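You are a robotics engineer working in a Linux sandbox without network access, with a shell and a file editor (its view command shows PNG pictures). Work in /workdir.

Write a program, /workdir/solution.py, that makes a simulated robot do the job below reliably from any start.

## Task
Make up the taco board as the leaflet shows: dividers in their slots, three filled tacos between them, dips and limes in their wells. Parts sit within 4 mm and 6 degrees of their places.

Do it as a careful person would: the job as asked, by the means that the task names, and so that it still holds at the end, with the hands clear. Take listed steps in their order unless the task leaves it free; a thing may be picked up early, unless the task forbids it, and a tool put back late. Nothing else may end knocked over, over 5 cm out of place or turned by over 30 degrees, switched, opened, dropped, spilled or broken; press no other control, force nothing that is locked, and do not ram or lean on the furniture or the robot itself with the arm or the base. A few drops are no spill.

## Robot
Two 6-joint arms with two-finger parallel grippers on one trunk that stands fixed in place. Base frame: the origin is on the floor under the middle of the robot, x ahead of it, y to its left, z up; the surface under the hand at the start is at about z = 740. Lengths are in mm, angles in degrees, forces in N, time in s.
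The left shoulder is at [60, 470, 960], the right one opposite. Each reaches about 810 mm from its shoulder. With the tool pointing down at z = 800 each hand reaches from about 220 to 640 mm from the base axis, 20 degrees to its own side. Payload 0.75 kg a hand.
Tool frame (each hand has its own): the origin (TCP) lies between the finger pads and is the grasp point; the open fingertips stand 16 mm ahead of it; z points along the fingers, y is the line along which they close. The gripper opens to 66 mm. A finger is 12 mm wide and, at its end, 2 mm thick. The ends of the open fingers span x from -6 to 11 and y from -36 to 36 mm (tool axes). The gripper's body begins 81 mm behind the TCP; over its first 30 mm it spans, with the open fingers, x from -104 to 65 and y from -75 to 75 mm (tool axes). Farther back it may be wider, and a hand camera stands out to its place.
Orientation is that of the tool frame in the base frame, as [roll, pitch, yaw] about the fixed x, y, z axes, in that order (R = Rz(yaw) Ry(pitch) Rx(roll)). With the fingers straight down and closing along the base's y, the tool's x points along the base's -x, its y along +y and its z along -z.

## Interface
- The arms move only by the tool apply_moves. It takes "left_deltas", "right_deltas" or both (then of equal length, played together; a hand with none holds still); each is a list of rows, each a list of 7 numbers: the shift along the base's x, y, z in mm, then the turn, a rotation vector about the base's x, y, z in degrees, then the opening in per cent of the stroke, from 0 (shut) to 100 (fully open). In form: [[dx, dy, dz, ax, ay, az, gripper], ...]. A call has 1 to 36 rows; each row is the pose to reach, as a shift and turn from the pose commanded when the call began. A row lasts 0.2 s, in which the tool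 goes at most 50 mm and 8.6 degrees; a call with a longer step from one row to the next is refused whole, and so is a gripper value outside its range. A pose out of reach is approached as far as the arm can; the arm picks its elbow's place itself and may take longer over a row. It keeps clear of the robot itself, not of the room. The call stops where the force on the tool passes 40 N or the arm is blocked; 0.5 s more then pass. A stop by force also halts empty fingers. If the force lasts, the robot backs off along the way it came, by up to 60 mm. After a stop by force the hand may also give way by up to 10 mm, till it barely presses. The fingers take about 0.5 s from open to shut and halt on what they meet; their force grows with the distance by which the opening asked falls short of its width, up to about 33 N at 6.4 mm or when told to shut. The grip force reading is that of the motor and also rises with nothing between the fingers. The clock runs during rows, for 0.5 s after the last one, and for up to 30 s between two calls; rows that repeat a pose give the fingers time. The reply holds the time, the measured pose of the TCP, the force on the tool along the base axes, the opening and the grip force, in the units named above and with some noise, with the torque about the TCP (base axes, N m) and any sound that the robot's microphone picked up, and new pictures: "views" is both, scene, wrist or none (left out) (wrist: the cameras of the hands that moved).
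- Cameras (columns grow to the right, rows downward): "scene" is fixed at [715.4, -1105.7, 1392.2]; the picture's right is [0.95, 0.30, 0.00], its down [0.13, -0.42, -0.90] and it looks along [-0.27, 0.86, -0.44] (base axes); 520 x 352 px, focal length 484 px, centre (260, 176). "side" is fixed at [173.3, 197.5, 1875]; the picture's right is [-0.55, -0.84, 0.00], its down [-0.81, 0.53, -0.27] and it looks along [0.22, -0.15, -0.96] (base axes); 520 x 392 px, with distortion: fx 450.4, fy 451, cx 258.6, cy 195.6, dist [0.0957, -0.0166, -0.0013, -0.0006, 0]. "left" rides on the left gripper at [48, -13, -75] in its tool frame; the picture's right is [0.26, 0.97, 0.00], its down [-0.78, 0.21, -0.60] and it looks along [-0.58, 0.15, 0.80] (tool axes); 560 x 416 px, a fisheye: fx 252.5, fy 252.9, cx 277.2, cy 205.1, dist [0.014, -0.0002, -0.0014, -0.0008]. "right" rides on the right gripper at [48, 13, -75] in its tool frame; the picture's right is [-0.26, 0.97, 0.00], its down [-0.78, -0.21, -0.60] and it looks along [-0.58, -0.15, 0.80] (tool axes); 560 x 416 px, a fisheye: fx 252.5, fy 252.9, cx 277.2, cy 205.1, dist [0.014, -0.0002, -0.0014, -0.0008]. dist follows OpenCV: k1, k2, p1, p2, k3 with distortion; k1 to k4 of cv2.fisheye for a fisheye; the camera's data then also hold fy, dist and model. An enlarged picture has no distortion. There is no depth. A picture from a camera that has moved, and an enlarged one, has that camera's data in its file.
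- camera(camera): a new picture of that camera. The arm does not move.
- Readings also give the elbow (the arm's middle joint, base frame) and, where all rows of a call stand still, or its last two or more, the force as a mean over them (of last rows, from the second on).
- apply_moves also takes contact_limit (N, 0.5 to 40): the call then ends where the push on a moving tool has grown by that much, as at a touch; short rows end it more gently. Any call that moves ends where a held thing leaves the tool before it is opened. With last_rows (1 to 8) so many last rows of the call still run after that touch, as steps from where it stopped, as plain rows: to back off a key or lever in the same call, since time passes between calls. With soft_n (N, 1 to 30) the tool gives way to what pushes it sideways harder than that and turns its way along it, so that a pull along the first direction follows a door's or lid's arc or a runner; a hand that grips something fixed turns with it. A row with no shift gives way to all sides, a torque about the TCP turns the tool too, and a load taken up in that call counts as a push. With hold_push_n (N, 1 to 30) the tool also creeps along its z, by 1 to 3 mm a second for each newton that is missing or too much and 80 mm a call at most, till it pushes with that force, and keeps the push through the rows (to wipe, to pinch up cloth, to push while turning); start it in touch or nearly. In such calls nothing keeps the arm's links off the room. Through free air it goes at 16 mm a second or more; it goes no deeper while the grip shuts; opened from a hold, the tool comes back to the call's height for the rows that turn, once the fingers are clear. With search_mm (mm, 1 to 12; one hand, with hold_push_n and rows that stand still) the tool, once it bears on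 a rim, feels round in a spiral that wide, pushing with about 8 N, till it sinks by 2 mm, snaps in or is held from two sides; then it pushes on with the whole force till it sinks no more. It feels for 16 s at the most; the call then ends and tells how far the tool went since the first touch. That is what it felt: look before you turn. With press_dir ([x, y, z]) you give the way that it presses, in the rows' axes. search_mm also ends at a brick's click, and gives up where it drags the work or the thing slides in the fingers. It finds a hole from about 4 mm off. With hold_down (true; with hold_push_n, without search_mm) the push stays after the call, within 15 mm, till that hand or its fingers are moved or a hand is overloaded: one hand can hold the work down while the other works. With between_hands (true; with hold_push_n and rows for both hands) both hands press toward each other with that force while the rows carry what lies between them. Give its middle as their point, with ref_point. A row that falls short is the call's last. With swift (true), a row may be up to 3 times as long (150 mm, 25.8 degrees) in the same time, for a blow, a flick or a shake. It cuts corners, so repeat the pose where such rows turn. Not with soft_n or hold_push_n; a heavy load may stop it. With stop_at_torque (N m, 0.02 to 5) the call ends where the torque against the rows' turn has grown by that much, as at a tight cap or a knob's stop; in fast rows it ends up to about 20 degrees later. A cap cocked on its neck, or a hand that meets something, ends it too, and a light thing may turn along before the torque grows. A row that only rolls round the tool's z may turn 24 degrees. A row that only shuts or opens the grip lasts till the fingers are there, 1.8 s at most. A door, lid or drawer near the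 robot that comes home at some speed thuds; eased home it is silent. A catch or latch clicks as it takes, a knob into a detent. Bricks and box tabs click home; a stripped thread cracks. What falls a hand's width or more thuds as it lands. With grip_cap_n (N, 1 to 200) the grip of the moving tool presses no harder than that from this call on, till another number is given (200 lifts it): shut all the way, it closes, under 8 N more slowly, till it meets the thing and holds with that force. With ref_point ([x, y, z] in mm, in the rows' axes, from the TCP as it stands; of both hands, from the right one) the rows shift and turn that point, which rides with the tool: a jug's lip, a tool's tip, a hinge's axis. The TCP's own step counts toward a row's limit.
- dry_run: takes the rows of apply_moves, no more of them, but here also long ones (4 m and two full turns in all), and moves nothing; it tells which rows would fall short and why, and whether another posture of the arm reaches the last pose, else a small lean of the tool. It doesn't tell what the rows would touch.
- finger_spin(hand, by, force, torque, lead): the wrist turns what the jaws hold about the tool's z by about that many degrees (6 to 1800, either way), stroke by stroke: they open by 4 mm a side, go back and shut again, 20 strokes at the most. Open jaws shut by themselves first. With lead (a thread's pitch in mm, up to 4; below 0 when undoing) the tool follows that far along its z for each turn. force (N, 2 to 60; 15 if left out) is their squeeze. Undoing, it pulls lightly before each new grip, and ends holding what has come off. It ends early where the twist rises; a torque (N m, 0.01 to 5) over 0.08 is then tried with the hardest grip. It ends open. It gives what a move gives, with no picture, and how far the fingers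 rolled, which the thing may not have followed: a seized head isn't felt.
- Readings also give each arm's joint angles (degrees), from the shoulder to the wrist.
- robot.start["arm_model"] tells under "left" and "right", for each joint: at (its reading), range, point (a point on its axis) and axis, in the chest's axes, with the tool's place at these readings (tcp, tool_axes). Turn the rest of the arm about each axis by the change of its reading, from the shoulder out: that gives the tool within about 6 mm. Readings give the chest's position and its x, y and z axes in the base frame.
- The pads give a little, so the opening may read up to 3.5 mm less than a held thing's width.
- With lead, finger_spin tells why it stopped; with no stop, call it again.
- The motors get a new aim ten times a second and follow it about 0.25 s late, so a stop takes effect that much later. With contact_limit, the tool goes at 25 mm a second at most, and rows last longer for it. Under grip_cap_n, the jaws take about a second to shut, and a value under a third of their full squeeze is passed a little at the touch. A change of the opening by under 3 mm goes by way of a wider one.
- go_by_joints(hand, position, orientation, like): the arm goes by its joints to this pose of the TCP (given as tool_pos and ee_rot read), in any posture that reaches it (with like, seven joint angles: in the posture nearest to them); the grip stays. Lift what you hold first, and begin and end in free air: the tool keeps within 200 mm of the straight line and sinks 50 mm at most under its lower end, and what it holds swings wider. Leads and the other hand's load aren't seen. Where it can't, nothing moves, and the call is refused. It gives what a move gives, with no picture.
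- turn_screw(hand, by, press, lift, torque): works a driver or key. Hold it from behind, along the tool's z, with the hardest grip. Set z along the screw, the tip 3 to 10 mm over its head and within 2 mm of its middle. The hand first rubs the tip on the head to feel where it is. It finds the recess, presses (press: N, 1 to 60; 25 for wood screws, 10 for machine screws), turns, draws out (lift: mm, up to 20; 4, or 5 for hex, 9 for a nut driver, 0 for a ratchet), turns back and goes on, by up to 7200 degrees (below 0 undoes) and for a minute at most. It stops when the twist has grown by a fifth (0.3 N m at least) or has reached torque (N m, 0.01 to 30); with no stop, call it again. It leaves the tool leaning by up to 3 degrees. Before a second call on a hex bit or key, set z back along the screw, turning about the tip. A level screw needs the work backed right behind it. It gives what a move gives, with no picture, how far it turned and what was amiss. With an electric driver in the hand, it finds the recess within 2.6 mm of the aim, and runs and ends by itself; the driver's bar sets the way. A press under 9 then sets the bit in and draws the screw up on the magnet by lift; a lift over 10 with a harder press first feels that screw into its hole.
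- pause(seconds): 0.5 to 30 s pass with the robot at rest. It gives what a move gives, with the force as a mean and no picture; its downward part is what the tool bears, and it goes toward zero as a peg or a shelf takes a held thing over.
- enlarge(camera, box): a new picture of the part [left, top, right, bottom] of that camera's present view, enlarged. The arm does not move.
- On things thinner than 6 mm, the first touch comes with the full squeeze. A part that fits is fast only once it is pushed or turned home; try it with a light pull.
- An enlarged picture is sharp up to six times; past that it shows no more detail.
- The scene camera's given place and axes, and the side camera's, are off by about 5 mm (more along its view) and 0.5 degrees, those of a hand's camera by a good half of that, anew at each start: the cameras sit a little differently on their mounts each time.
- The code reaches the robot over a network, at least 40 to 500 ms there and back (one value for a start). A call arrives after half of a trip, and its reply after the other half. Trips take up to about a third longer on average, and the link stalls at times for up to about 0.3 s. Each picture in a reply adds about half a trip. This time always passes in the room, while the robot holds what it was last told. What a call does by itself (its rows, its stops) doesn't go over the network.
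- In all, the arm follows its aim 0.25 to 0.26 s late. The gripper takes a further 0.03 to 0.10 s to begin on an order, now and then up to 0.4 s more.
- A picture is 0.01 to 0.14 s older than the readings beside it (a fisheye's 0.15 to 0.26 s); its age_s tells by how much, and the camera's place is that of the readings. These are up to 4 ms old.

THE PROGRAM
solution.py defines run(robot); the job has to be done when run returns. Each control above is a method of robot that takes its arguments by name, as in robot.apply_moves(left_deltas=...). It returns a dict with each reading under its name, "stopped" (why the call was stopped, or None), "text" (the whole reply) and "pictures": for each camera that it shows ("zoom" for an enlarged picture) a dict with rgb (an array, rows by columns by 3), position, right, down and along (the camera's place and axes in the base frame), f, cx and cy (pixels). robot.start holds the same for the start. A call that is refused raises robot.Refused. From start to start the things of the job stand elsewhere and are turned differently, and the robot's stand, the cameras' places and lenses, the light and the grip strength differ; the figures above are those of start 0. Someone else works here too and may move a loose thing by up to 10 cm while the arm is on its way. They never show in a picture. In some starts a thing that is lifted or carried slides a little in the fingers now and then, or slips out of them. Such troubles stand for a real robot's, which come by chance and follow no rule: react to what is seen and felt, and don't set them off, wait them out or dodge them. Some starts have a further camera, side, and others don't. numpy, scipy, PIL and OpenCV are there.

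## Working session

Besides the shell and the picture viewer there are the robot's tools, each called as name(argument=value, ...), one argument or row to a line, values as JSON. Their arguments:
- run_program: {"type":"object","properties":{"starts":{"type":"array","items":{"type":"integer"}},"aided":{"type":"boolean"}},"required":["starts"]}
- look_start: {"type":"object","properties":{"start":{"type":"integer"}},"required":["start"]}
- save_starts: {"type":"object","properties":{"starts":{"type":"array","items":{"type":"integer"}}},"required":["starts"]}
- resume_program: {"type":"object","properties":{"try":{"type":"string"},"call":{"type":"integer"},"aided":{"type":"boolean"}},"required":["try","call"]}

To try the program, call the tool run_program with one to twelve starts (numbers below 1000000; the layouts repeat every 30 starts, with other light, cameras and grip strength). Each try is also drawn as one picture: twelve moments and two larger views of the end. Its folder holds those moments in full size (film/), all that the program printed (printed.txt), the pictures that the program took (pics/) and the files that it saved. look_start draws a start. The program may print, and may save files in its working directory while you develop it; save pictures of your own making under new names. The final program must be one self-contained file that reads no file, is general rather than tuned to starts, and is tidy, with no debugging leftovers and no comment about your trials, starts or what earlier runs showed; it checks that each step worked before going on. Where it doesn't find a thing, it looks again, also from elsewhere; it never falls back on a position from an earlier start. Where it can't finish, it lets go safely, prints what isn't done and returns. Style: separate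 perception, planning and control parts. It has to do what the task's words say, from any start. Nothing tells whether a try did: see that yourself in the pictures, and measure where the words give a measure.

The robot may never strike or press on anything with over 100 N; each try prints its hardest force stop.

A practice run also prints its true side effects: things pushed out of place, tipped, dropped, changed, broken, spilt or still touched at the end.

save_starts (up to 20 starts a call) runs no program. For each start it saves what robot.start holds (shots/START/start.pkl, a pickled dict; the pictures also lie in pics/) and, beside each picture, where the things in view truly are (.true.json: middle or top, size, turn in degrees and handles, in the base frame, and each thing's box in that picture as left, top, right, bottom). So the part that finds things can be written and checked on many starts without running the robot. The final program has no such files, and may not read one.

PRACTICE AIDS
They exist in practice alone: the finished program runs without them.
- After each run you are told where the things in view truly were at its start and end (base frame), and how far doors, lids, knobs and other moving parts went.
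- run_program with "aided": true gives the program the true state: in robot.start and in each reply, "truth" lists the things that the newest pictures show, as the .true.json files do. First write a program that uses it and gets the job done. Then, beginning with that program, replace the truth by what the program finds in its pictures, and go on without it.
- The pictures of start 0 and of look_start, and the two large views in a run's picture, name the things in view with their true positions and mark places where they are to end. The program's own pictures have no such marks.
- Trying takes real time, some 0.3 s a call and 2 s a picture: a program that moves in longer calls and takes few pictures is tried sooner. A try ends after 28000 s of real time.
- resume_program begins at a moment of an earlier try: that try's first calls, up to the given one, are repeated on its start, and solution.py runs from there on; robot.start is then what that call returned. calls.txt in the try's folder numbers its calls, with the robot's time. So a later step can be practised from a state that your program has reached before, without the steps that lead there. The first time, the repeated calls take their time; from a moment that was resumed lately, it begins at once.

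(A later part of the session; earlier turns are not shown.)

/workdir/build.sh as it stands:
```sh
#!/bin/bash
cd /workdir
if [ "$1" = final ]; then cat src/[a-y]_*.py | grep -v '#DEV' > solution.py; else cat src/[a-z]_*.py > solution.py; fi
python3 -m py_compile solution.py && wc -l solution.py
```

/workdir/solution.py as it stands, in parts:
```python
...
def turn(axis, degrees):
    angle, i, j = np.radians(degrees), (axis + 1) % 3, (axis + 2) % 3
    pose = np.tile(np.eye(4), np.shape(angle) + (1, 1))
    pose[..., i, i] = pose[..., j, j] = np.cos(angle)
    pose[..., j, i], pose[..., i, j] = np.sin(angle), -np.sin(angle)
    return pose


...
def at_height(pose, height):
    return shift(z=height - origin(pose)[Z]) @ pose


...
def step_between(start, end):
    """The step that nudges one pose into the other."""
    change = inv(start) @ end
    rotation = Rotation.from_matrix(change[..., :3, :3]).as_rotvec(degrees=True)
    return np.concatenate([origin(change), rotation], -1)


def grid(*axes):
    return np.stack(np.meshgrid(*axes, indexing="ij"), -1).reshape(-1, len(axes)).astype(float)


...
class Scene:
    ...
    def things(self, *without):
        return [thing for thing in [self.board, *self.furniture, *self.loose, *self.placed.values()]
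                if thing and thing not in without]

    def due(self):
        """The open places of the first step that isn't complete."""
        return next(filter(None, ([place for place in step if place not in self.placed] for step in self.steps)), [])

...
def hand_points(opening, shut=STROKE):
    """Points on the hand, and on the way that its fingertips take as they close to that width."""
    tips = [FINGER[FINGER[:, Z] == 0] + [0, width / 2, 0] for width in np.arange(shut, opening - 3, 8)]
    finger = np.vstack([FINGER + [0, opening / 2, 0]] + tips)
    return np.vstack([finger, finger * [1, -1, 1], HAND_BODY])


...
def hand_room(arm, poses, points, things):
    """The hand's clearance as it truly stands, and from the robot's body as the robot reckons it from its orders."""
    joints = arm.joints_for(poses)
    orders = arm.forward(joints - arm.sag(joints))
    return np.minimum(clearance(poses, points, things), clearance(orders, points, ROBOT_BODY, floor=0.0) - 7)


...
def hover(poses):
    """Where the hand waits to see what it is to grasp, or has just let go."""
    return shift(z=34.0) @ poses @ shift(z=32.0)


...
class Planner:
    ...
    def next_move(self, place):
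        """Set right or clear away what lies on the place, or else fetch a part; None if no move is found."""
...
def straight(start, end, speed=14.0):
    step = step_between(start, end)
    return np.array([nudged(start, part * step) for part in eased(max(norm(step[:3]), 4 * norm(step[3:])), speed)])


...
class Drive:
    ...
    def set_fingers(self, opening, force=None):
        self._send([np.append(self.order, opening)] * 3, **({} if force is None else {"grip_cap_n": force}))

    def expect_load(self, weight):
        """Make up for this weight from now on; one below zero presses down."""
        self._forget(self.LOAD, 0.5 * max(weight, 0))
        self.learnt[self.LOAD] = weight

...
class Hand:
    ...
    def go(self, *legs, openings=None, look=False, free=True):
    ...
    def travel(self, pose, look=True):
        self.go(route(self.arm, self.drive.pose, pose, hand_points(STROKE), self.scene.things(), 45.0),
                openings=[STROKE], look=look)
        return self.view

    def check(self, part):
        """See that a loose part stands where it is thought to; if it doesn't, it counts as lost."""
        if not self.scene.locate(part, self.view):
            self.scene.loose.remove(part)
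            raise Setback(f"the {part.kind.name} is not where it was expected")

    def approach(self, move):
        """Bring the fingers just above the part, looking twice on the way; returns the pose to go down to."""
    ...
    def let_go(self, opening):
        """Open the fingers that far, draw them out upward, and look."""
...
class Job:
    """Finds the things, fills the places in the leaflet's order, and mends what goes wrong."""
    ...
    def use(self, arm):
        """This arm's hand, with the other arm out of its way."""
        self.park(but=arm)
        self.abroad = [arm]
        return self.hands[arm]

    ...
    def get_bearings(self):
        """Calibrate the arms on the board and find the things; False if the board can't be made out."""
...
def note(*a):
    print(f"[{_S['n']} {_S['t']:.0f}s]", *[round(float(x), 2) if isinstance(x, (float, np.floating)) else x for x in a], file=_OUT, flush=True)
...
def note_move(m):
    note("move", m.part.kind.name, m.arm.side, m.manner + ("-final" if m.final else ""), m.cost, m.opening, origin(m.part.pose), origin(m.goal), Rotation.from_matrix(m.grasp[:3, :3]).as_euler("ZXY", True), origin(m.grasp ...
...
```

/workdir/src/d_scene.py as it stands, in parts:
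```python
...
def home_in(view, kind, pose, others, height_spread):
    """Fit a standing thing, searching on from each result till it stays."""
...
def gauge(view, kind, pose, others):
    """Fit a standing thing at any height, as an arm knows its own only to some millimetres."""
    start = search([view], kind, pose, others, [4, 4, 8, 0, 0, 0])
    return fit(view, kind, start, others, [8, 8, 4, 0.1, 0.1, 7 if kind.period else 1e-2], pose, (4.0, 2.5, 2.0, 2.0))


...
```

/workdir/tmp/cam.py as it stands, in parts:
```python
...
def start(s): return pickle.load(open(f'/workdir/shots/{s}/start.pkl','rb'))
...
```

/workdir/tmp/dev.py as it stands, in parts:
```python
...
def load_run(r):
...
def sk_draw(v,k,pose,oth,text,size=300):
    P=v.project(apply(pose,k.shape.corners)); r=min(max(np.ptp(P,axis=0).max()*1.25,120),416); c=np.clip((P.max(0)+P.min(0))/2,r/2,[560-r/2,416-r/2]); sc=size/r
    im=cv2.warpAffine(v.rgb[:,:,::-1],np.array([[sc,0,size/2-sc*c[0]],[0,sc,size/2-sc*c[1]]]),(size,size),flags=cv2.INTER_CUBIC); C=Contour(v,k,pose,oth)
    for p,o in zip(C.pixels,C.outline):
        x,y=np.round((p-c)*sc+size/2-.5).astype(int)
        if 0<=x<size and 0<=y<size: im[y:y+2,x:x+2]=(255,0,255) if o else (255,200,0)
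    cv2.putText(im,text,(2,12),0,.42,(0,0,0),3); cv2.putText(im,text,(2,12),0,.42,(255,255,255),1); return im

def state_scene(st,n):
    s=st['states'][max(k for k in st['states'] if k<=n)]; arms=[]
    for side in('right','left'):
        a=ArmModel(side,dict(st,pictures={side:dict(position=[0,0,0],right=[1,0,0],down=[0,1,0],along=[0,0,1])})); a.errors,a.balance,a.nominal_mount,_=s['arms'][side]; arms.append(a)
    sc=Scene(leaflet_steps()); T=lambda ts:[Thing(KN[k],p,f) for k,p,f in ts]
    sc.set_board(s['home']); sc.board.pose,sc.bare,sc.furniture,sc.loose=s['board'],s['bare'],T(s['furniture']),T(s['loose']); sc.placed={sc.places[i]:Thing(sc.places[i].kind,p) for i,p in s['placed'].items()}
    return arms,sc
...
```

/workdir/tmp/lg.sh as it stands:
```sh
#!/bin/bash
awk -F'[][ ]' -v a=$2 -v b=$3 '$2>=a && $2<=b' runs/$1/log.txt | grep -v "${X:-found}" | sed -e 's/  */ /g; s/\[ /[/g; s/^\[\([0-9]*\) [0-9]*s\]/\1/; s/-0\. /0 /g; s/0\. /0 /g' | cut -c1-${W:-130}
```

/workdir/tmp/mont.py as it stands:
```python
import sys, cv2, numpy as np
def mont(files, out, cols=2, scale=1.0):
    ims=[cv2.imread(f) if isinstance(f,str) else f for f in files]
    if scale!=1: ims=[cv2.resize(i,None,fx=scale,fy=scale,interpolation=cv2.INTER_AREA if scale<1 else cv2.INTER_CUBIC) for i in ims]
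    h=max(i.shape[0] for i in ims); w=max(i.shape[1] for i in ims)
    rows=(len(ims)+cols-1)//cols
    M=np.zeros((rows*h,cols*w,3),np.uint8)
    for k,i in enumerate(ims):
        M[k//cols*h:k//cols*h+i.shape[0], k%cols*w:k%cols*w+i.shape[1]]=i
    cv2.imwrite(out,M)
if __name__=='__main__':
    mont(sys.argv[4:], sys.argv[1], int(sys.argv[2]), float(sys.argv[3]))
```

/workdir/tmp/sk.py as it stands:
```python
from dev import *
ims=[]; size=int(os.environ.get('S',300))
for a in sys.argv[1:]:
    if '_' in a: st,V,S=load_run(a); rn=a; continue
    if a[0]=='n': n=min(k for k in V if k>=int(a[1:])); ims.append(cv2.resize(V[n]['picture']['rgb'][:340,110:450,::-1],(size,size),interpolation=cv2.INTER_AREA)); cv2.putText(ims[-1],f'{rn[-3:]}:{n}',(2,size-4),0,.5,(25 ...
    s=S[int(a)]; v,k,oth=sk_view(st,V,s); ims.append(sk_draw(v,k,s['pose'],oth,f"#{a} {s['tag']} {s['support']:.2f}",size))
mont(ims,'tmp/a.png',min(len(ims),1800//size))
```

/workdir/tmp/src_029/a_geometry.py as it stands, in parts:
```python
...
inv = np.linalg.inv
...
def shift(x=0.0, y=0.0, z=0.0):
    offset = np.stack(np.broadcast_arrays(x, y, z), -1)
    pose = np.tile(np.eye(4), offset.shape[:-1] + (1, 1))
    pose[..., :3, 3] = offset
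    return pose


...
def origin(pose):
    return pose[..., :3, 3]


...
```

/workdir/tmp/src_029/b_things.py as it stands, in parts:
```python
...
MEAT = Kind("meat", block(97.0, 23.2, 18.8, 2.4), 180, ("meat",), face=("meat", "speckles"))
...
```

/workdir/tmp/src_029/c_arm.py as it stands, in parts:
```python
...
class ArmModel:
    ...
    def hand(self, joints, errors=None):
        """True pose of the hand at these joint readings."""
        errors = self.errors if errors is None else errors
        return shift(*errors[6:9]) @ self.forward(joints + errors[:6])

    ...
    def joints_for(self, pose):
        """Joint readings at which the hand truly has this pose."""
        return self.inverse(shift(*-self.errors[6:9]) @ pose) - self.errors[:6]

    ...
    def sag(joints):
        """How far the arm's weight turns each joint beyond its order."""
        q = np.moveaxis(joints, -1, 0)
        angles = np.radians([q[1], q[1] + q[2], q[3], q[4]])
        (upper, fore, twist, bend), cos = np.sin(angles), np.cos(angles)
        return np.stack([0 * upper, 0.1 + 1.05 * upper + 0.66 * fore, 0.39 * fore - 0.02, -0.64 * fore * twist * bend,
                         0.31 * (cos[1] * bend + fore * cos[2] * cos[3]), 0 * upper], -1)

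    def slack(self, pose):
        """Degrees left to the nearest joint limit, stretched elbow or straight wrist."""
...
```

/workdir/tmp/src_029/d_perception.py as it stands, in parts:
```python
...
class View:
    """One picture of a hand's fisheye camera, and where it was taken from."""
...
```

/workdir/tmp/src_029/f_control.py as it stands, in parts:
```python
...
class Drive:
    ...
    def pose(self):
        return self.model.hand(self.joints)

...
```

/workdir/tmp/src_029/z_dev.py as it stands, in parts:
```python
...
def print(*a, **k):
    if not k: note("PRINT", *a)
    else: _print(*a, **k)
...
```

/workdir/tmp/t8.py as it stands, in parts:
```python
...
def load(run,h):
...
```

```bash
cd /workdir; W=170 tmp/lg.sh 024_start324 178 192; W=170 tmp/lg.sh 020_start54 157 176; sed -n 108,168p src/b_things.py; python3 - <<'E'
import pickle
st=pickle.load(open('/workdir/shots/24/start.pkl','rb'))
am=st['arm_model']['right']
print({k:(v if k!='joints' else [(j['at'],j['range']) for j in v]) for k,v in am.items()} if isinstance(am,dict) else am)
E
```

```text
178 opened 29.5 [0.1 0.1 -0.1]
179 #105 board board [0.5 -0.1 0.5 0 0 0 ] 0.73 0.07 0.23
179 #106 locate shell [0.1 1.1 -0.7 0 0 0.5] 0.7 0.44 0.97
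179 #107 locate meat [-1.4 -0.4 0.2 0 0 0.3] 0.62 0.49 1.0
179 RESULT meat [0.9 0.1 -0.5 0.1]
180 move meat right carry 18.08 40.0 [750.2 -223.7 740 ] [410 48. 740.] [-132. 16. -46.] [-10.8 3.9 15.3]
181 #108 tray tray [1.2 -1.1 0 0 0 1.1] 0.76 0.24 0.11
181 #109 locate meat [-1.3 -3.3 -0.4 0 0 -0.2] 0.46 0.75 1.0
183 #110 locate meat [0.2 -0.1 0.6 0 0 0.2] 0.4 0.6 0.86
184 at grasp [3.1 0.1 9.1] [0.3 -0.9 -0.6]
184 opened 40.1 [0 0 0.]
185 #111 locate meat [-1.7 -2.3 -0.2 0 0 2.3] 0.4 0.78 0.89
185 PRINT Looking again: the fingers missed the meat.
185 move meat right carry 20.44 40.0 [756.6 -223.5 740 ] [410 80 740.] [-132. 16. -46.] [21.2 3.9 15.3]
186 #112 tray tray [-0.3 -2.2 0 0 0 0.2] 0.77 0.06 0.13
186 #113 locate meat [0.7 0.2 -0.2 0 0 -0.4] 0.38 0.79 1.0
188 #114 locate meat [-1. -1.2 0.1 0 0 1.2] 0.39 0.55 0.71
189 settle [-1.1 1.1 -1.3] [1. -0.4 -0.2]
190 at grasp [3.1 2.3 8.8] [0.5 -0.8 -0.5]
190 opened 40.3 [0 0 0.]
191 #115 locate meat [0.2 -4.7 -0.3 0 0 2.1] 0.39 0.75 1.0
191 PRINT Looking again: the fingers missed the meat.
191 PRINT Looking again: no meat is in sight and in reach.
157 move meat right carry 15.85 39.0 [748.6 -223.9 740 ] [378. 64. 740.] [-132. 16. -41.] [-8.5 5.9 15.1]
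158 #94 tray tray [-1.9 -6.9 0 0 0 -0.4] 0.76 0.38 0.1
158 #95 locate meat [-1.8 -1.9 -0.2 0 0 -0.1] 0.46 0.85 0.97
160 #96 locate meat [1.4 -1.1 0.3 0 0 0.3] 0.52 0.77 0.82
161 settle [-0.8 -3.5 -0.2] [-0.2 -1.8 -0.4]
162 settle [-0.2 -1.8 -0.4] [0.1 0.3 -0.6]
163 at grasp [3. 0 8.1] [0 -0.6 -0.3]
163 opened 38.9 [0 0 0.]
164 #97 locate meat [-1.5 -0.7 -0.2 0 0 -0.6] 0.47 0.84 0.89
164 PRINT Looking again: the fingers missed the meat.
164 move meat right carry 18.26 39.0 [752.8 -223.8 740 ] [378. 80 740.] [-132. 16. -46.] [7.8 5.5 15.5]
165 #98 tray tray [0.3 -0.6 0 0 0 0.2] 0.75 0.17 0.11
165 #99 locate meat [-1.4 -0.8 -0.5 0 0 -0.1] 0.47 0.79 1.0
167 #100 locate meat [0.3 -0.6 0.3 0 0 0.2] 0.44 0.73 0.8
168 at grasp [2.6 0.8 8. ] [0.4 -0.7 -0.5]
168 opened 39.3 [0 0 0.]
169 #101 locate meat [-0.1 -0.6 0 0 0 1.4] 0.43 0.8 1.0
169 PRINT Looking again: the fingers missed the meat.
169 move meat right carry 19.91 39.0 [755.1 -223.9 740 ] [378. 80 740.] [-132. 16. -50.] [-8.7 5.8 15.5]
170 #102 tray tray [0.1 1.3 0 0 0 -0.1] 0.77 0.16 0.08
170 #103 locate meat [-4.6 -0.5 -0.3 0 0 -0.1] 0.52 0.76 0.86
172 #104 locate meat [5.7 -0.9 0.6 0 0 0.6] 0.42 0.58 0.8
173 settle [2.7 -6.6 0.3] [-1.1 -0.8 -1.1]
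174 at grasp [1.4 1.1 8.5] [0.5 -0.5 -0.2]
174 opened 39.4 [0 0 0.]
175 #105 locate meat [-6.3 -0.2 -0.1 0 0 0.9] 0.48 0.77 0.87
175 PRINT Looking again: the fingers missed the meat.
175 move meat right carry 21.24 35.0 [759.2 -227.6 740 ] [394. 96. 740.] [-132. 16. -50.] [35.3 2.6 16.9]
176 #106 locate meat [3. 0.4 -0.2 0 0 -0.7] 0.44 0.79 0.99
    A toppled part counts as a kind of its own; righted is what a quarter turn makes of it.
    """

    name: str
    shape: Shape
    period: float
    colours: tuple
    face: tuple = ()
    righted: "Kind" = None

    @property
    def upright(self):
        return self.righted.upright if self.righted else self

    def tipped(self, way):
        """The pose of a toppled part, after a quarter turn that way about y, in the frame of what it has become."""
        length, width, height = self.shape.size
        return (turn(Z, 0 if width == self.righted.shape.size[Y] else 90) @ shift(z=length / 2)
                @ turn(Y, 90 * way) @ shift(z=-height / 2))

    def rolled(self, angle, name):
        """The toppled kind that a roll about x makes of this one."""
        corners = apply(turn(X, -angle), self.shape.corners)
        low, high = corners.min(0), corners.max(0)
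        shape = Shape(corners - [0, (low + high)[Y] / 2, low[Z]], edge_radius=self.shape.edge_radius)
        return replace(self, name=name, shape=shape, period=min(self.period, 180), righted=self)

    @property
    def flips(self):
        """The half turns that make a difference."""
        return (0, 180) if self.period == 360 else (0,)


CUP = Shape(prism(circle(54.0), 0, 34.0))
SLICE = Shape(prism(segment(59.4, 25.5), 0, 12.2))

DIVIDER = Kind("divider", block(70.0, 18.0, 44.0, 1.2), 180, ("beech",), face=("beech", "bright wood"))
SHELL = Kind("shell", shell_shape(), 180, ("maize",))
MEAT = Kind("meat", block(97.0, 23.2, 18.8, 2.4), 180, ("meat",), face=("meat", "speckles"))
CHEESE = Kind("cheese", block(84.0, 24.0, 12.0, 0.4), 180, ("cheese",))
TOMATO = Kind("tomato slice", SLICE, 360, ("red",))
AVOCADO = Kind("avocado slice", SLICE, 360, ("green",))
LIME = Kind("lime", lime_shape(), 0, ("green",))
CREAM = Kind("cream dip", CUP, 0, ("white",))
SALSA = Kind("salsa dip", CUP, 0, ("white", "red"), face=("red",))
FILLINGS = (MEAT, CHEESE, TOMATO, AVOCADO)

UPENDED_DIVIDER = replace(DIVIDER, name="upended divider", shape=block(44.0, 18.0, 70.0, 1.2), righted=DIVIDER)
LYING_DIVIDER = replace(DIVIDER, name="lying divider", shape=block(70.0, 44.0, 18.0, 1.2), righted=UPENDED_DIVIDER)
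UPENDED_MEAT = replace(MEAT, name="upended meat", shape=block(18.8, 23.2, 97.0, 2.4), righted=MEAT)
UPTURNED_LIME = LIME.rolled(180, "upturned lime")
ON_SIDE = {kind: kind.rolled(90, kind.name + " on its side") for kind in FILLINGS}
TURNABLE = (UPENDED_DIVIDER, LYING_DIVIDER, UPENDED_MEAT, UPTURNED_LIME)  # stood on its rim, the lime rolls upright
TOPPLED = (*TURNABLE, *ON_SIDE.values())

SLOTS = [(33.0, y) for y in (136.0, 68.0, 0.0, -68.0)]
LIME_WELLS = [(-74.0, 102.0), (-74.0, -34.0)]
DIP_WELLS = [(60.0, -120.0), (-58.0, -120.0)]
HOLES = ([rectangle(71.6, 19.6) + at for at in SLOTS] + [circle(43.6) + at for at in LIME_WELLS]
         + [circle(55.6) + at for at in DIP_WELLS])

{'at': [53.3, 23.46, 0.0, 69.93, -0.06, 87.25, 53.04], 'range': [[-175.0, 175.0], [-104.0, 70.0], [0.0, 0.0], [2.0, 178.0], [-175.0, 175.0], [-105.0, 126.0], [-175.0, 175.0]], 'point': [[60.0, -470.0, -48.1], [60.0, -470.0, 0.0], [60.0, -470.0, 0.0], [164.0, -330.4, 251.5], [283.4, -170.4, 239.6], [343.0, -90.3, 233.7], [342.4, -91.4, 129.0]], 'axis': [[0.0, 0.0, 1.0], [-0.8018, 0.5977, 0.0], [0.0, 0.0, 0.0], [-0.8018, 0.5977, 0.0], [0.5966, 0.8003, -0.0592], [-0.8018, 0.5976, -0.0011], [-0.0059, -0.0097, -0.9999]], 'slides': [False, False, False, False, False, False, False], 'tcp': [341.9, -92.3, 34.0], 'tool_axes': [[-1.0, -0.0038, 0.0052], [-0.0038, 0.9999, -0.0097], [-0.0051, -0.0097, -0.9999]]}
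```

```bash
cd /workdir; export OMP_NUM_THREADS=1; cat tmp/res.py; cat > tmp/t30.py <<'E'
from dev import *
st,V,S=load_run('029_start354'); arms,sc=state_scene(st,174); a=arms[0]
print(a.errors)
m=[p for p in sc.loose if p.kind is MEAT][0]
g=shift(32,1.5,22.7); g[:3,:3]=Rotation.from_euler('ZXY',[-90,0,-41],True).as_matrix()
p=m.pose@g; q=a.joints_for(p); print(origin(p),q,a.sag(q),a.slack(p))
for n in (175,182,186): print(n,V[n]['joints'],origin(a.hand(V[n]['joints'])))
print(origin(sc.board.pose))
E
python3 tmp/t30.py; grep -h -A1 'touch' runs/02[3-9]*/log.txt | grep touch | sed -e 's/  */ /g' | cut -c1-90 | head -40
```

```text
from dev import *
import base64
st,V,S=load_run(sys.argv[1]); n=max(k for k in st['states'] if k<=int(sys.argv[2])); os.system('./build.sh')
s=open('solution.py').read().replace('_STATE = None','_STATE = %r'%base64.b64encode(pickle.dumps(st['states'][n]))); open('solution.py','w').write(s); print('resume at call',n)
[-1.8  -0.58  0.19  6.34 -0.33  3.73  1.7  -0.65  0.75 -0.12  3.94 -1.37  0.13 -0.02  0.03]
[ 734.23 -196.56  762.7 ] [ 22.45  79.76  28.62   3.49  31.98 -18.07] [ 0.    1.76  0.35 -0.02  0.2   0.  ] 0.7431786268142702
175 [ 22.29  66.92  42.67   4.52  30.71 -19.24] [ 713.99 -204.99  822.44]
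182 [ 21.82  60.85  56.83   6.07  23.81 -21.19] [ 684.48 -224.04  809.56]
186 [ 22.13  67.03  44.68 -11.17  24.06   9.74] [ 732.26 -229.99  821.52]
[555.7  151.6  740.35]
[208 783s] touch [-0.2 1.2 1.5] way [-21.5 4.5 0. ] 0.0
[166 692s] touch [-0.4 -0.5 0.5] way [-2.5 0.4 0. ] 0.0
[217 897s] touch [ 0.4 0.6 -0.1] way [-2.1 3.5 0. ] -0.0
[258 1078s] touch [ 0.1 -0.4 0.8] way [ 0.3 130.4 0. ] 0.0
[195 724s] touch [ 0.1 -0.2 0.6] way [-0.1 -5. 0. ] 0.0
[259 977s] touch [-0.5 0.6 0. ] way [ 4.1 -216. 0. ] 0.0
[270 1058s] touch [-0.8 0. 0.5] way [ -2.2 -31.3 0. ] 0.0
[277 1110s] touch [0.3 0.6 0.3] way [ 52.4 -29.5 0. ] 0.0
[183 677s] touch [ 1.6 -1.2 1.9] way [-2. -2.5 0. ] 0.0
[172 681s] touch [-0.1 -0.7 0.7] way [-1.7 -3.2 -0. ] 0.0
[215 838s] touch [-0.2 0.3 0.7] way [-0.9 -1.1 0. ] -0.0
[138 524s] touch [ 0.2 -1.1 1.7] way [2. 2.5 0. ] -0.0
[204 822s] touch [-0.6 -0.3 0.2] way [-49.5 -30.4 0. ] 0.0
[323 1327s] touch [-0.8 -1.4 -0.3] way [ -9.8 -18.8 0. ] 0.0
[148 554s] touch [-0.2 -0.3 1. ] way [-2.6 -2.9 -0. ] 0.0
[162 675s] touch [0.2 0.4 0.8] way [3.1 0.8 0. ] -0.0
[172 733s] touch [-0.1 0.3 1.5] way [-51.1 -29.9 0. ] 0.0
[180 791s] touch [0.7 0.1 1.1] way [ -0.6 -39.9 0. ] 0.0
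[250 1060s] touch [-0.6 0.2 -0.2] way [-1.6 -2.4 -0. ] 0.0
[152 575s] touch [-0.7 0.3 1.7] way [ 1.5 -0.5 0. ] 0.0
[175 634s] touch [-0.6 -0.5 0.7] way [3. 0.6 0. ] -0.0
[154 562s] touch [ 0.2 -0.2 1.8] way [-1.5 -1. 0. ] 0.0
[278 1041s] touch [-0.4 -0. 0.3] way [-20.5 -1. 0. ] 0.0
[328 1210s] touch [ 0.1 -0.1 0. ] way [-1. 0.5 0. ] -0.0
[166 613s] touch [-0.5 -0.1 0. ] way [4. 0.5 0. ] -0.0
[234 847s] touch [-0.3 0.5 0.2] way [-2. -2.5 -0. ] 0.0
[214 830s] touch [ 5.5 -3.5 16.3] way [92.9 3.6 0. ] 0.0
[277 1036s] touch [ 0.6 -0.2 0.7] way [-0.5 -3.5 0. ] 0.0
[309 1130s] touch [0.2 0.1 0.8] way [-4. 2. -0.] 0.0
[152 581s] touch [1.3 0.1 2.9] way [ -0.7 109.2 0. ] 0.0
[275 1009s] touch [-0.1 -0.1 0.3] way [-1. -1. 0.] 0.0
[196 727s] touch [-0.8 0.4 -0.2] way [ 0.4 2.5 -0. ] -0.0
[174 630s] touch [ 0.1 -0.1 2.1] way [ 1. -0.2 0. ] -0.0
[280 1015s] touch [ 0.2 -0.1 1.8] way [ 0.5 1.5 -0. ] 0.0
[186 733s] touch [ 1.1 -1. 3.4] way [-5.5 1.4 0. ] -0.0
[285 1105s] touch [-1.1 -0.8 0. ] way [19.2 -6.2 0. ] 0.0
[168 675s] touch [0.2 0.1 0.1] way [-58.1 106.3 0. ] 0.0
[221 792s] touch [0.4 0.8 0.7] way [-0. -2. -0.] 0.0
[179 680s] touch [ 0.9 -0.6 1.8] way [-0.5 3. 0. ] 0.0
[295 1097s] touch [0.4 0.1 0.7] way [-2. 2. 0.] -0.0
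```

```bash
cd /workdir; export OMP_NUM_THREADS=1; python3 tmp/res.py 029_start354 174; cat >> solution.py <<'E'

def _xrun(job):
    job.get_bearings(); a = job.arms[0]; h = job.use(a); d = h.drive; sc = job.scene
    m = [p for p in sc.loose if p.kind is MEAT][0]
    mv = job.planner.next_move(sc.due()[0]); note_move(mv)
    h.travel(hover(m.pose @ mv.grasp), look=False)
    for q2 in (76, 78, 79, 80, 81):
        h.go(straight(d.pose, a.hand(np.array([19, q2, 22, 0, 15, 0.]))), free=False); note("q2", q2, d.joints * 10, d.order * 10)
    aim = h.approach(mv)
    h.go(straight(d.pose, aim), free=False, look=True); note("touch", origin(d.pose) - origin(aim), d.joints * 10, d.order * 10)
    d.expect_load(-3.5)
    h.go(straight(d.pose, at_height(d.pose, origin(aim)[Z] + 1.5)), free=False, look=True); note("press", origin(d.pose) - origin(aim), d.joints * 10, d.order * 10)
    for i in range(3):
        h.go(straight(d.pose, shift(-9, -5) @ d.pose, 6.0), free=False, look=True); note("pull", origin(d.pose) - origin(aim), d.joints * 10, d.order * 10)
    h.let_go(8.0)
Job.run = _xrun
E
```

```text
2386 solution.py
resume at call 173
```

resume_program(
  try="029_start354",
  call=173,
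)

```text
start 354: the program ran to its end; ended at 668 s after 19 calls; force stops 0; side effects: none; picture: runs/030_start354/film.png
truly, at the start (base frame, mm): taco board middle [553.0, 147.0, 752.0], turned -89.0 degrees; taco divider middle [409.0, 568.0, 766.0], turned -90.0 degrees; taco divider middle [409.0, 508.0, 766.0], turned -90.0 degrees; taco divider middle [409.0, 448.0, 766.0], turned -90.0 degrees; taco divider middle [409.0, 388.0, 766.0], turned -90.0 degrees; stand-up shell middle [377.0, 670.0, 770.0], turned -68.0 degrees; taco meat portion middle [602.0, -112.0, 754.0], turned 4.0 degrees; cheese stick middle [479.0, -78.0, 750.0], turned -90.0 degrees; tomato slice middle [333.0, 213.0, 746.0], turned 111.0 degrees; stand-up shell middle [569.0, 478.0, 774.0], turned -90.0 degrees; taco meat portion middle [745.0, -230.0, 750.0], turned -152.0 degrees; cheese stick middle [331.0, 107.0, 746.0], turned -21.0 degrees; avocado slice middle [379.0, -134.0, 750.0], turned -90.0 degrees; stand-up shell middle [553.0, 401.0, 774.0], turned -102.0 degrees; taco meat portion middle [538.0, -166.0, 754.0], turned 16.0 degrees; cheese stick middle [443.0, -195.0, 750.0], turned 105.0 degrees
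truly, at the end (base frame, mm): taco board middle [554.0, 146.0, 752.0], turned -88.0 degrees; taco divider middle [583.0, 283.0, 776.0], turned -89.0 degrees; taco divider middle [586.0, 147.0, 776.0], turned -88.0 degrees; taco divider middle [589.0, 79.0, 776.0], turned 91.0 degrees; taco divider middle [585.0, 215.0, 776.0], turned -88.0 degrees; stand-up shell middle [588.0, 113.0, 794.0], turned -88.0 degrees; taco meat portion middle [586.0, 181.0, 777.0], turned 92.0 degrees; cheese stick middle [479.0, -78.0, 750.0], turned -90.0 degrees; tomato slice middle [333.0, 213.0, 746.0], turned 111.0 degrees; stand-up shell middle [586.0, 182.0, 794.0], turned -88.0 degrees; taco meat portion middle [718.0, -243.0, 750.0], turned -152.0 degrees; cheese stick middle [331.0, 107.0, 746.0], turned -21.0 degrees; avocado slice middle [379.0, -134.0, 750.0], turned -90.0 degrees; stand-up shell middle [584.0, 249.0, 794.0], turned -89.0 degrees; taco meat portion middle [584.0, 247.0, 777.0], turned 91.0 degrees; cheese stick middle [443.0, -195.0, 750.0], turned 105.0 degrees
```

```bash
cd /workdir; export OMP_NUM_THREADS=1; W=190 tmp/lg.sh 030_start354 170 200; S=360 python3 tmp/sk.py 030_start354 n187 n188 n189 n190 n191
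```

```text
174 move meat right drag 12.94 8.0 [750.8 -224. 740 ] [724.8 -239. 740 ] [-90 0 -41.] [32. 1.5 22.7]
176 q2 76 [189.6 760.2 222.9 1.6 146.9 -1.7] [188.4 754.9 212. -0.8 145.8 1.3]
177 q2 78 [191.1 781. 218.9 6.9 150.2 -7. ] [191.1 774.9 212. -0.8 149.4 1.3]
178 q2 79 [190.2 788.4 224.8 -1. 143.8 0.6] [188.4 784.9 218.5 -0.8 145.9 1.3]
179 q2 80 [190.2 799.7 222.5 -2.7 146.8 5. ] [189.7 794.9 212. 1.1 149.4 -1.4]
180 q2 81 [190.2 810.2 221.1 -10.7 146.7 8.1] [189.7 804.9 212.1 1.1 149.5 -1.4]
181 #112 locate meat [1.8 -2.3 -0.4 0 0 -0.4] 0.46 0.8 1.0
181 gauged [-0.8 -1.8 -2.2 0 0 0 ] 0.49
184 settle [1.7 0.8 6.7] [2.2 0.9 6.7]
185 settle [2.2 0.9 6.7] [2.3 0.9 6.4]
186 settle [2.3 0.9 6.4] [2.5 1.2 6.7]
187 touch [4.4 1.9 11.4] [226.8 809. 256.9 29.2 318.9 -166.3] [228. 813.9 249.3 23.6 330.5 -164.5]
188 !! right hand out of reach, approached as far as the arm can: row 3 (row 3: joint 2 at its end (1 is at the shoulder); short by 5.0 mm and 0.0 degrees)
188 press [4.6 1.9 11.4] [226.8 806.4 264.1 31.1 310.2 -168.1] [226.6 812. 262.5 32.2 314.7 -169.5]
189 pull [-6.8 -4. 11.7] [226.9 764.7 346.6 33.6 274.3 -173. ] [223.7 749.7 342.5 46.3 277.7 -186.1]
190 pull [-18.3 -9.6 11.5] [225.5 732.4 410.1 45.9 250.6 -185.6] [223.7 715.2 410.6 48.4 248.9 -190.2]
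191 pull [-29.6 -14.9 11.5] [224.7 704.6 463.8 54.2 231.8 -193.5] [222.3 687. 466.3 61.9 229.1 -204. ]
191 opened 8.5 [0 0 0.]
192 end; wall 117.27 cpu 10.89
```

View /workdir/tmp/a.png

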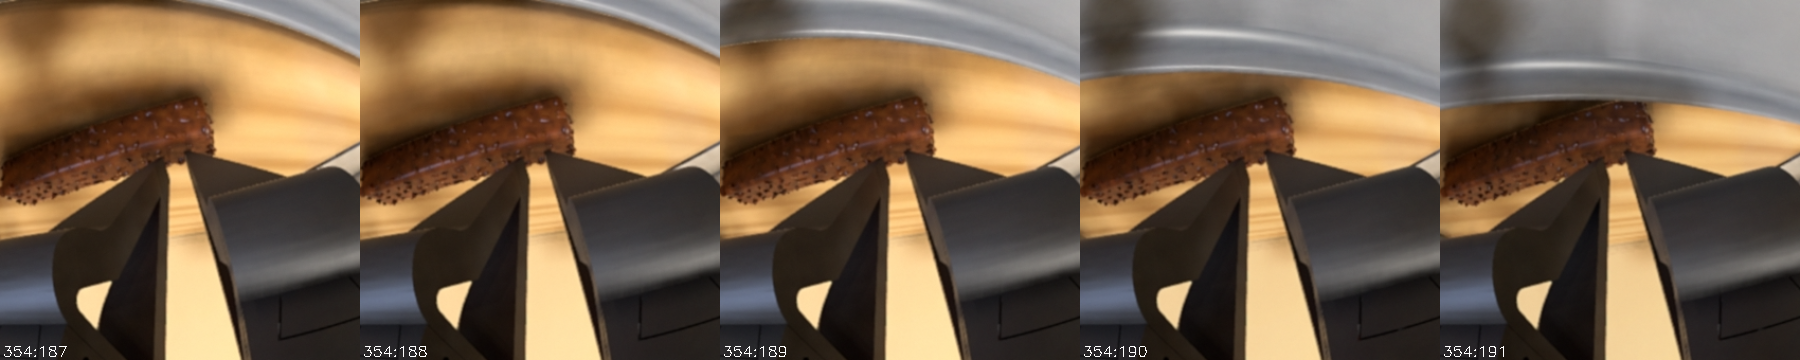

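```bash
cd /workdir; export OMP_NUM_THREADS=1; cat > tmp/t30.py <<'E'
from dev import *
st,V,S=load_run('030_start354'); st0,V0,_=load_run('029_start354'); arms,sc=state_scene(st0,174); a=arms[0]
m=[p for p in sc.loose if p.kind is MEAT][0]; ims=[]
for VV,n in ((V0,175),(V,181),(V,187),(V,188)):
    d=VV[n]; v=View(a,d['joints'],d['opening'],d['picture'])
    for dz in (-4,0,4,8):
        g=home_in(v,MEAT,shift(z=dz)@m.pose,[],0.1); print(n,dz,origin(g.pose),round(g.support,2),round(g.colour,2), origin(inv(g.pose)@v.hand))
        if n in(187,175) and dz in(0,8):
            ims.append(sk_draw(v,MEAT,g.pose,[],f'{n} {dz}',450))
mont(ims,'tmp/a.png',4)
E
python3 tmp/t30.py
```

```text
175 -4 [ 754.97 -220.66  736.02] 0.45 0.79 [32.97 28.99 86.41]
175 0 [ 751.54 -222.59  740.  ] 0.45 0.83 [33.19 24.88 82.43]
175 4 [ 748.13 -224.19  743.98] 0.42 0.84 [33.01 21.1  78.45]
175 8 [ 741.5  -227.26  748.  ] 0.4 0.78 [32.46 14.09 74.45]
181 -4 [ 755.25 -219.38  736.01] 0.46 0.78 [30.34 30.06 81.62]
181 0 [ 751.71 -221.54  739.99] 0.44 0.82 [30.65 25.84 77.65]
181 4 [ 748.43 -223.81  743.99] 0.43 0.85 [31.04 21.92 73.66]
181 8 [ 741.8  -227.38  747.99] 0.42 0.78 [31.01 14.58 69.65]
187 -4 [ 745.32 -226.87  736.  ] 0.35 0.19 [ 32.61 -13.43  34.1 ]
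187 0 [ 760.98 -217.02  740.01] 0.49 0.56 [31.18  4.93 30.11]
187 4 [ 756.68 -220.63  744.02] 0.33 0.62 [32.36 -0.57 26.09]
187 8 [ 751.7  -222.97  747.99] 0.32 0.58 [32.08 -6.17 22.12]
188 -4 [ 745.44 -226.64  736.01] 0.33 0.2 [ 32.39 -13.52  34.17]
188 0 [ 761.35 -216.74  740.  ] 0.48 0.54 [31.06  5.23 30.2 ]
188 4 [ 755.77 -220.19  743.95] 0.32 0.65 [31.56 -0.42 26.21]
188 8 [ 751.82 -222.81  747.99] 0.32 0.58 [31.99 -6.01 22.21]
```

View /workdir/tmp/a.png

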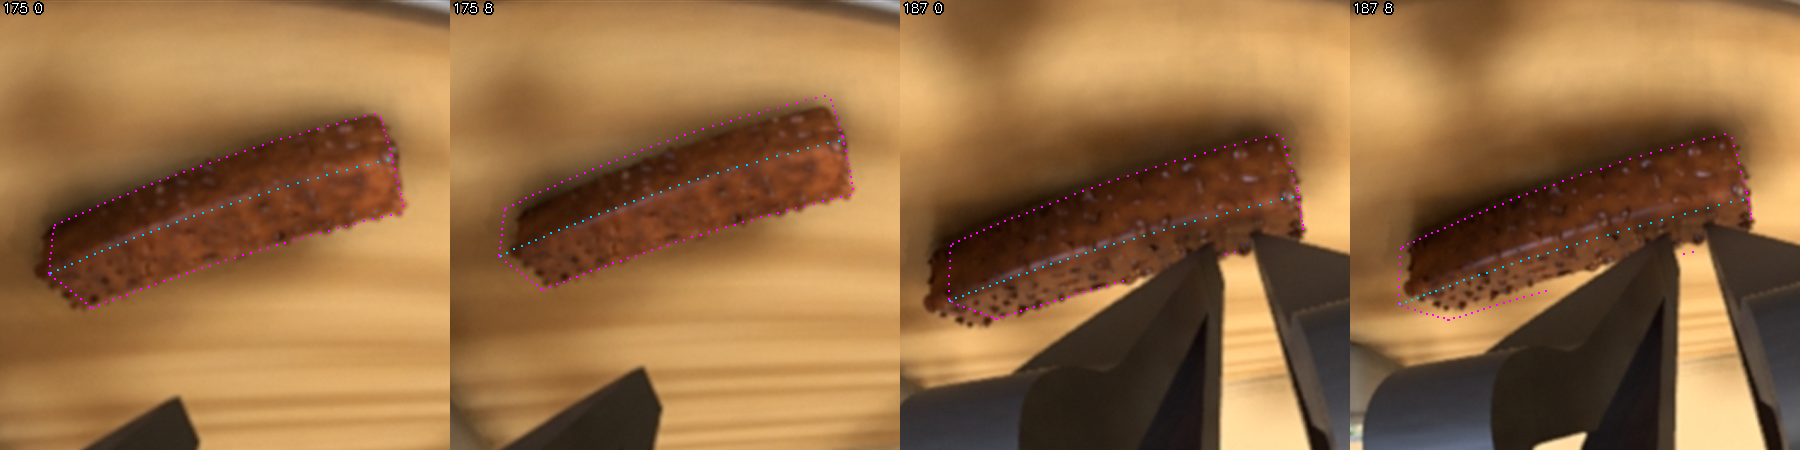

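```bash
cd /workdir; export OMP_NUM_THREADS=1; python3 tmp/res.py 029_start354 174; cat >> solution.py <<'E'

def _tr(): return [(t['centre'], t['yaw']) for t in _S["truth"] or [] if 'meat' in t['name'] and t['centre'][1] < -150]
def _xrun(job):
    job.get_bearings(); a = job.arms[0]; h = job.use(a); d = h.drive; sc = job.scene
    m = [p for p in sc.loose if p.kind is MEAT][0]
    mv = job.planner.next_move(sc.due()[0]); note_move(mv)
    h.travel(hover(m.pose @ mv.grasp)); h.check(m); aim = m.pose @ mv.grasp; note(_tr())
    d.set_fingers(8.0)
    for z in (30, 20, 13, 9, 6, 2):
        h.go(straight(d.pose, shift(z=z) @ aim), free=False, look=True); note("z", z, origin(d.pose) - origin(aim), _tr())
    d.expect_load(-3.5)
    h.go(straight(d.pose, at_height(d.pose, origin(aim)[Z] + 1.5)), free=False, look=True); note("press", origin(d.pose) - origin(aim), _tr())
    for i in range(2):
        h.go(straight(d.pose, shift(-13, -7) @ d.pose, 6.0), free=False, look=True); note("pull", origin(d.pose) - origin(aim), _tr())
    h.let_go(8.0)
Job.run = _xrun
E
```

```text
2386 solution.py
resume at call 173
```

resume_program(
  try="029_start354",
  call=173,
  aided=true,
)

```text
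start 354: the program ran to its end; ended at 654 s after 13 calls; force stops 0; side effects: none; picture: runs/031_start354/film.png
truly, at the start (base frame, mm): taco board middle [553.0, 147.0, 752.0], turned -89.0 degrees; taco divider middle [409.0, 568.0, 766.0], turned -90.0 degrees; taco divider middle [409.0, 508.0, 766.0], turned -90.0 degrees; taco divider middle [409.0, 448.0, 766.0], turned -90.0 degrees; taco divider middle [409.0, 388.0, 766.0], turned -90.0 degrees; stand-up shell middle [377.0, 670.0, 770.0], turned -68.0 degrees; taco meat portion middle [602.0, -112.0, 754.0], turned 4.0 degrees; cheese stick middle [479.0, -78.0, 750.0], turned -90.0 degrees; tomato slice middle [333.0, 213.0, 746.0], turned 111.0 degrees; stand-up shell middle [569.0, 478.0, 774.0], turned -90.0 degrees; taco meat portion middle [745.0, -230.0, 750.0], turned -152.0 degrees; cheese stick middle [331.0, 107.0, 746.0], turned -21.0 degrees; avocado slice middle [379.0, -134.0, 750.0], turned -90.0 degrees; stand-up shell middle [553.0, 401.0, 774.0], turned -102.0 degrees; taco meat portion middle [538.0, -166.0, 754.0], turned 16.0 degrees; cheese stick middle [443.0, -195.0, 750.0], turned 105.0 degrees
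truly, at the end (base frame, mm): taco board middle [554.0, 146.0, 752.0], turned -88.0 degrees; taco divider middle [583.0, 283.0, 776.0], turned -89.0 degrees; taco divider middle [586.0, 147.0, 776.0], turned -88.0 degrees; taco divider middle [589.0, 79.0, 776.0], turned 91.0 degrees; taco divider middle [585.0, 215.0, 776.0], turned -88.0 degrees; stand-up shell middle [588.0, 113.0, 794.0], turned -88.0 degrees; taco meat portion middle [586.0, 181.0, 777.0], turned 92.0 degrees; cheese stick middle [479.0, -78.0, 750.0], turned -90.0 degrees; tomato slice middle [333.0, 213.0, 746.0], turned 111.0 degrees; stand-up shell middle [586.0, 182.0, 794.0], turned -88.0 degrees; taco meat portion middle [720.0, -239.0, 750.0], turned -150.0 degrees; cheese stick middle [331.0, 107.0, 746.0], turned -21.0 degrees; avocado slice middle [379.0, -134.0, 750.0], turned -90.0 degrees; stand-up shell middle [584.0, 249.0, 794.0], turned -89.0 degrees; taco meat portion middle [584.0, 247.0, 777.0], turned 91.0 degrees; cheese stick middle [443.0, -195.0, 750.0], turned 105.0 degrees
```

```bash
cd /workdir; export OMP_NUM_THREADS=1; W=190 tmp/lg.sh 031_start354 170 200; cat > tmp/t30.py <<'E'
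from dev import *
st,V,S=load_run('031_start354'); st0,V0,_=load_run('029_start354'); arms,sc=state_scene(st0,174); a=arms[0]
m=[p for p in sc.loose if p.kind is MEAT][0]; ims=[]
for n in V:
    d=V[n]; v=View(a,d['joints'],d['opening'],d['picture']); R=[]
    for dz in (0,6):
        g=home_in(v,MEAT,shift(z=dz)@m.pose,[],0.1); R+=[origin(g.pose),round(g.support,2)]
    g=gauge(v,MEAT,shift(z=-3)@g.pose,[]); print(n,*R,origin(g.pose),round(g.support,2))
    ims.append(sk_draw(v,MEAT,g.pose,[],f'{n}',300))
mont(ims,'tmp/a.png',6)
E
python3 tmp/t30.py
```

```text
174 move meat right drag 12.94 8.0 [750.8 -224. 740 ] [724.8 -239. 740 ] [-90 0 -41.] [32. 1.5 22.7]
175 #112 locate meat [0.9 -2.1 -0.1 0 0 -0.4] 0.45 0.83 1.0
175 [([745.0, -230.0, 750.0], -152.0)]
177 z 30 [-0.7 0.9 28.6] [([745.0, -230.0, 750.0], -152.0)]
178 z 20 [0.8 0.2 20.2] [([745.0, -230.0, 750.0], -152.0)]
179 z 13 [0.5 0.1 12.8] [([745.0, -230.0, 750.0], -152.0)]
180 z 9 [0.4 -0.4 8. ] [([745.0, -230.0, 750.0], -152.0)]
181 z 6 [0.5 -0.5 7.9] [([745.0, -230.0, 750.0], -152.0)]
182 z 2 [2.9 2.5 7.7] [([747.0, -227.0, 750.0], -152.0)]
183 press [4.3 2.8 7.4] [([748.0, -227.0, 750.0], -153.0)]
184 pull [-9.8 -3.9 7.8] [([735.0, -233.0, 750.0], -152.0)]
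185 pull [-24.9 -10.4 7.5] [([720.0, -239.0, 750.0], -151.0)]
185 opened 7.7 [0 0 0.]
186 end; wall 93.25 cpu 10.66
175 [ 752.14 -222.25  739.99] 0.44 [ 743.87 -225.76  746.  ] 0.4 [ 749.49 -223.87  743.25] 0.44
177 [ 753.19 -223.42  739.98] 0.48 [ 746.77 -223.78  745.98] 0.28 [ 752.78 -221.83  739.63] 0.49
178 [ 753.19 -221.09  739.99] 0.51 [ 746.21 -225.07  745.98] 0.24 [ 748.03 -224.51  744.41] 0.28
179 [ 751.79 -221.15  739.96] 0.48 [ 744.34 -226.27  746.  ] 0.25 [ 746.78 -224.9   743.72] 0.28
180 [ 753.68 -220.32  740.01] 0.51 [ 747.16 -224.13  745.98] 0.38 [ 751.27 -223.3   742.09] 0.44
181 [ 753.6  -220.31  740.01] 0.49 [ 747.14 -224.24  745.99] 0.35 [ 751.58 -223.03  741.81] 0.45
182 [ 756.02 -217.54  740.  ] 0.49 [ 749.44 -221.59  745.99] 0.37 [ 754.01 -220.1   741.7 ] 0.44
183 [ 757.84 -218.15  740.01] 0.49 [ 750.83 -222.16  746.  ] 0.38 [ 755.01 -220.19  741.92] 0.45
184 [ 743.89 -223.35  740.  ] 0.51 [ 752.04 -219.34  746.  ] 0.23 [ 748.61 -221.58  736.33] 0.34
185 [ 755.11 -214.62  740.  ] 0.43 [ 746.66 -221.01  746.  ] 0.44 [ 750.26 -217.36  743.17] 0.44
186 [ 744.04 -221.69  740.  ] 0.21 [ 737.46 -226.22  746.  ] 0.18 [ 735.93 -226.35  747.62] 0.21
```

View /workdir/tmp/a.png

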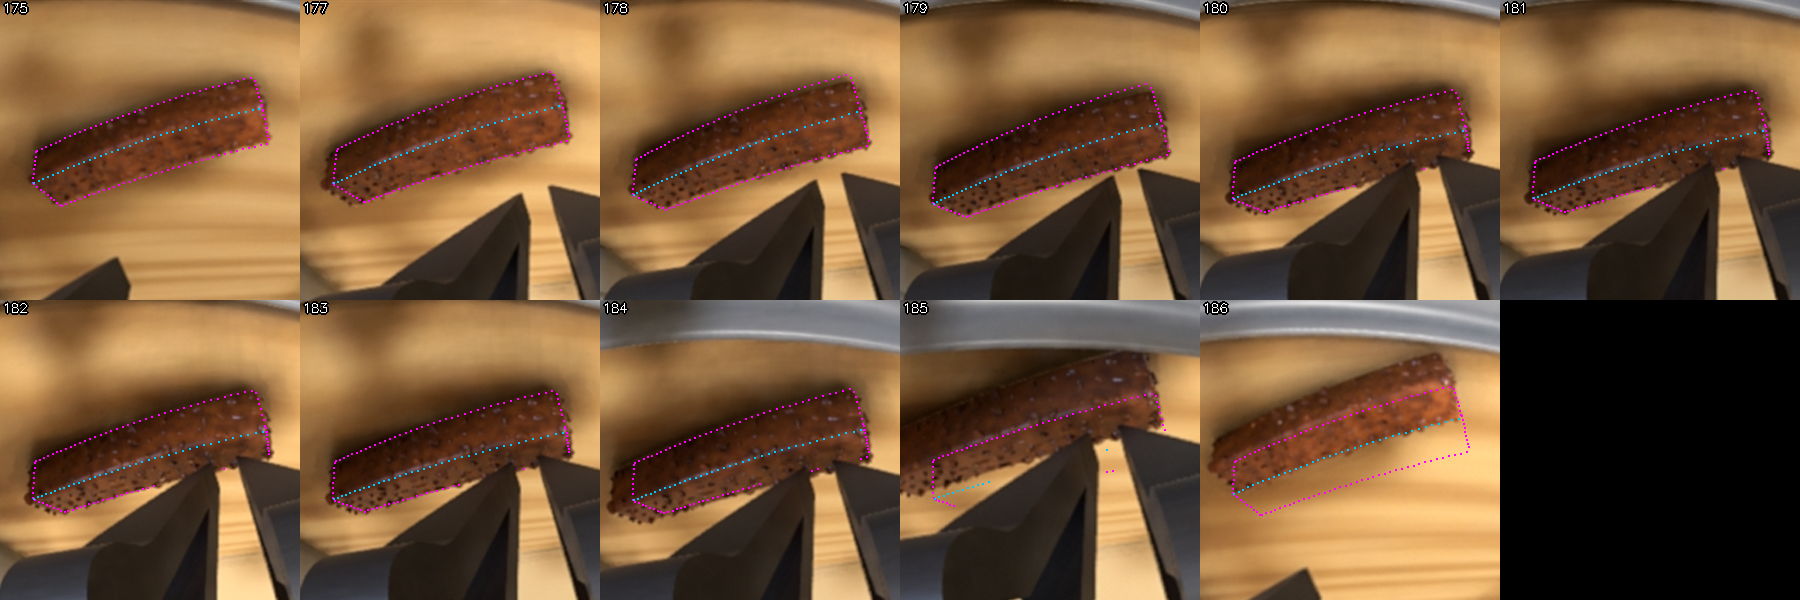

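```bash
cd /workdir; export OMP_NUM_THREADS=1; python3 tmp/res.py 029_start354 174; cat >> solution.py <<'E'

def _tr(): return [(t['centre'], t['yaw']) for t in _S["truth"] or [] if 'meat' in t['name'] and t['centre'][1] < -150]
def _xrun(job):
    job.get_bearings(); a = job.arms[0]; h = job.use(a); d = h.drive; sc = job.scene
    m = [p for p in sc.loose if p.kind is MEAT][0]
    L = np.array([0, 10, 20, 30, 41, 48, 54, -15, -30]); P = grid(np.arange(400, 620, 10), np.arange(-330, -80, 10), [744.0])
    def poses(p): return shift(*p) @ turn(Z, np.degrees(np.arctan2(p[1] + 470, p[0] - 60))) @ turn(Y, -L) @ shift(6 * np.sign(L))
    p = max(P, key=lambda p: min(hand_room(a, shift(z=12) @ poses(p), hand_points(8), sc.things()).min(), a.slack(poses(p)).min(), a.slack(shift(z=25) @ poses(p)).min())); note(p, a.slack(poses(p)))
    h.travel(shift(z=40) @ poses(p)[0], look=False); d.set_fingers(8.0)
    for l, aim in zip(L, poses(p)):
        h.go(straight(d.pose, shift(z=15) @ d.pose), straight(shift(z=15) @ d.pose, shift(z=18) @ aim))
        h.go(straight(d.pose, shift(z=-5) @ aim, 4.0), free=False); note("lean", l, origin(d.pose) - origin(aim), step_between(aim, d.pose)[3:])
    h.let_go(8.0)
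    for lean, back in ((54, 14), (48, 11)):
        g = shift(32, -3, 20) @ turn(Z, -90) @ turn(Y, -lean) @ shift(back)
        h.travel(hover(m.pose @ g)); h.check(m); aim = m.pose @ g; note(_tr(), a.slack(aim))
        d.set_fingers(8.0)
        h.go(straight(d.pose, shift(z=14) @ aim))
        h.go(straight(d.pose, shift(z=2) @ aim), free=False); note("z", origin(d.pose) - origin(aim))
        d.expect_load(-3.5)
        h.go(straight(d.pose, at_height(d.pose, origin(aim)[Z] + 1.5)), free=False, look=True); note("press", origin(d.pose) - origin(aim), _tr())
        h.go(straight(d.pose, shift(-13, -7) @ d.pose, 6.0), free=False, look=True); note("pull", origin(d.pose) - origin(aim), _tr())
        h.let_go(8.0); m.pose = shift(-6, -3) @ m.pose
Job.run = _xrun
E
```

```text
2386 solution.py
resume at call 173
```

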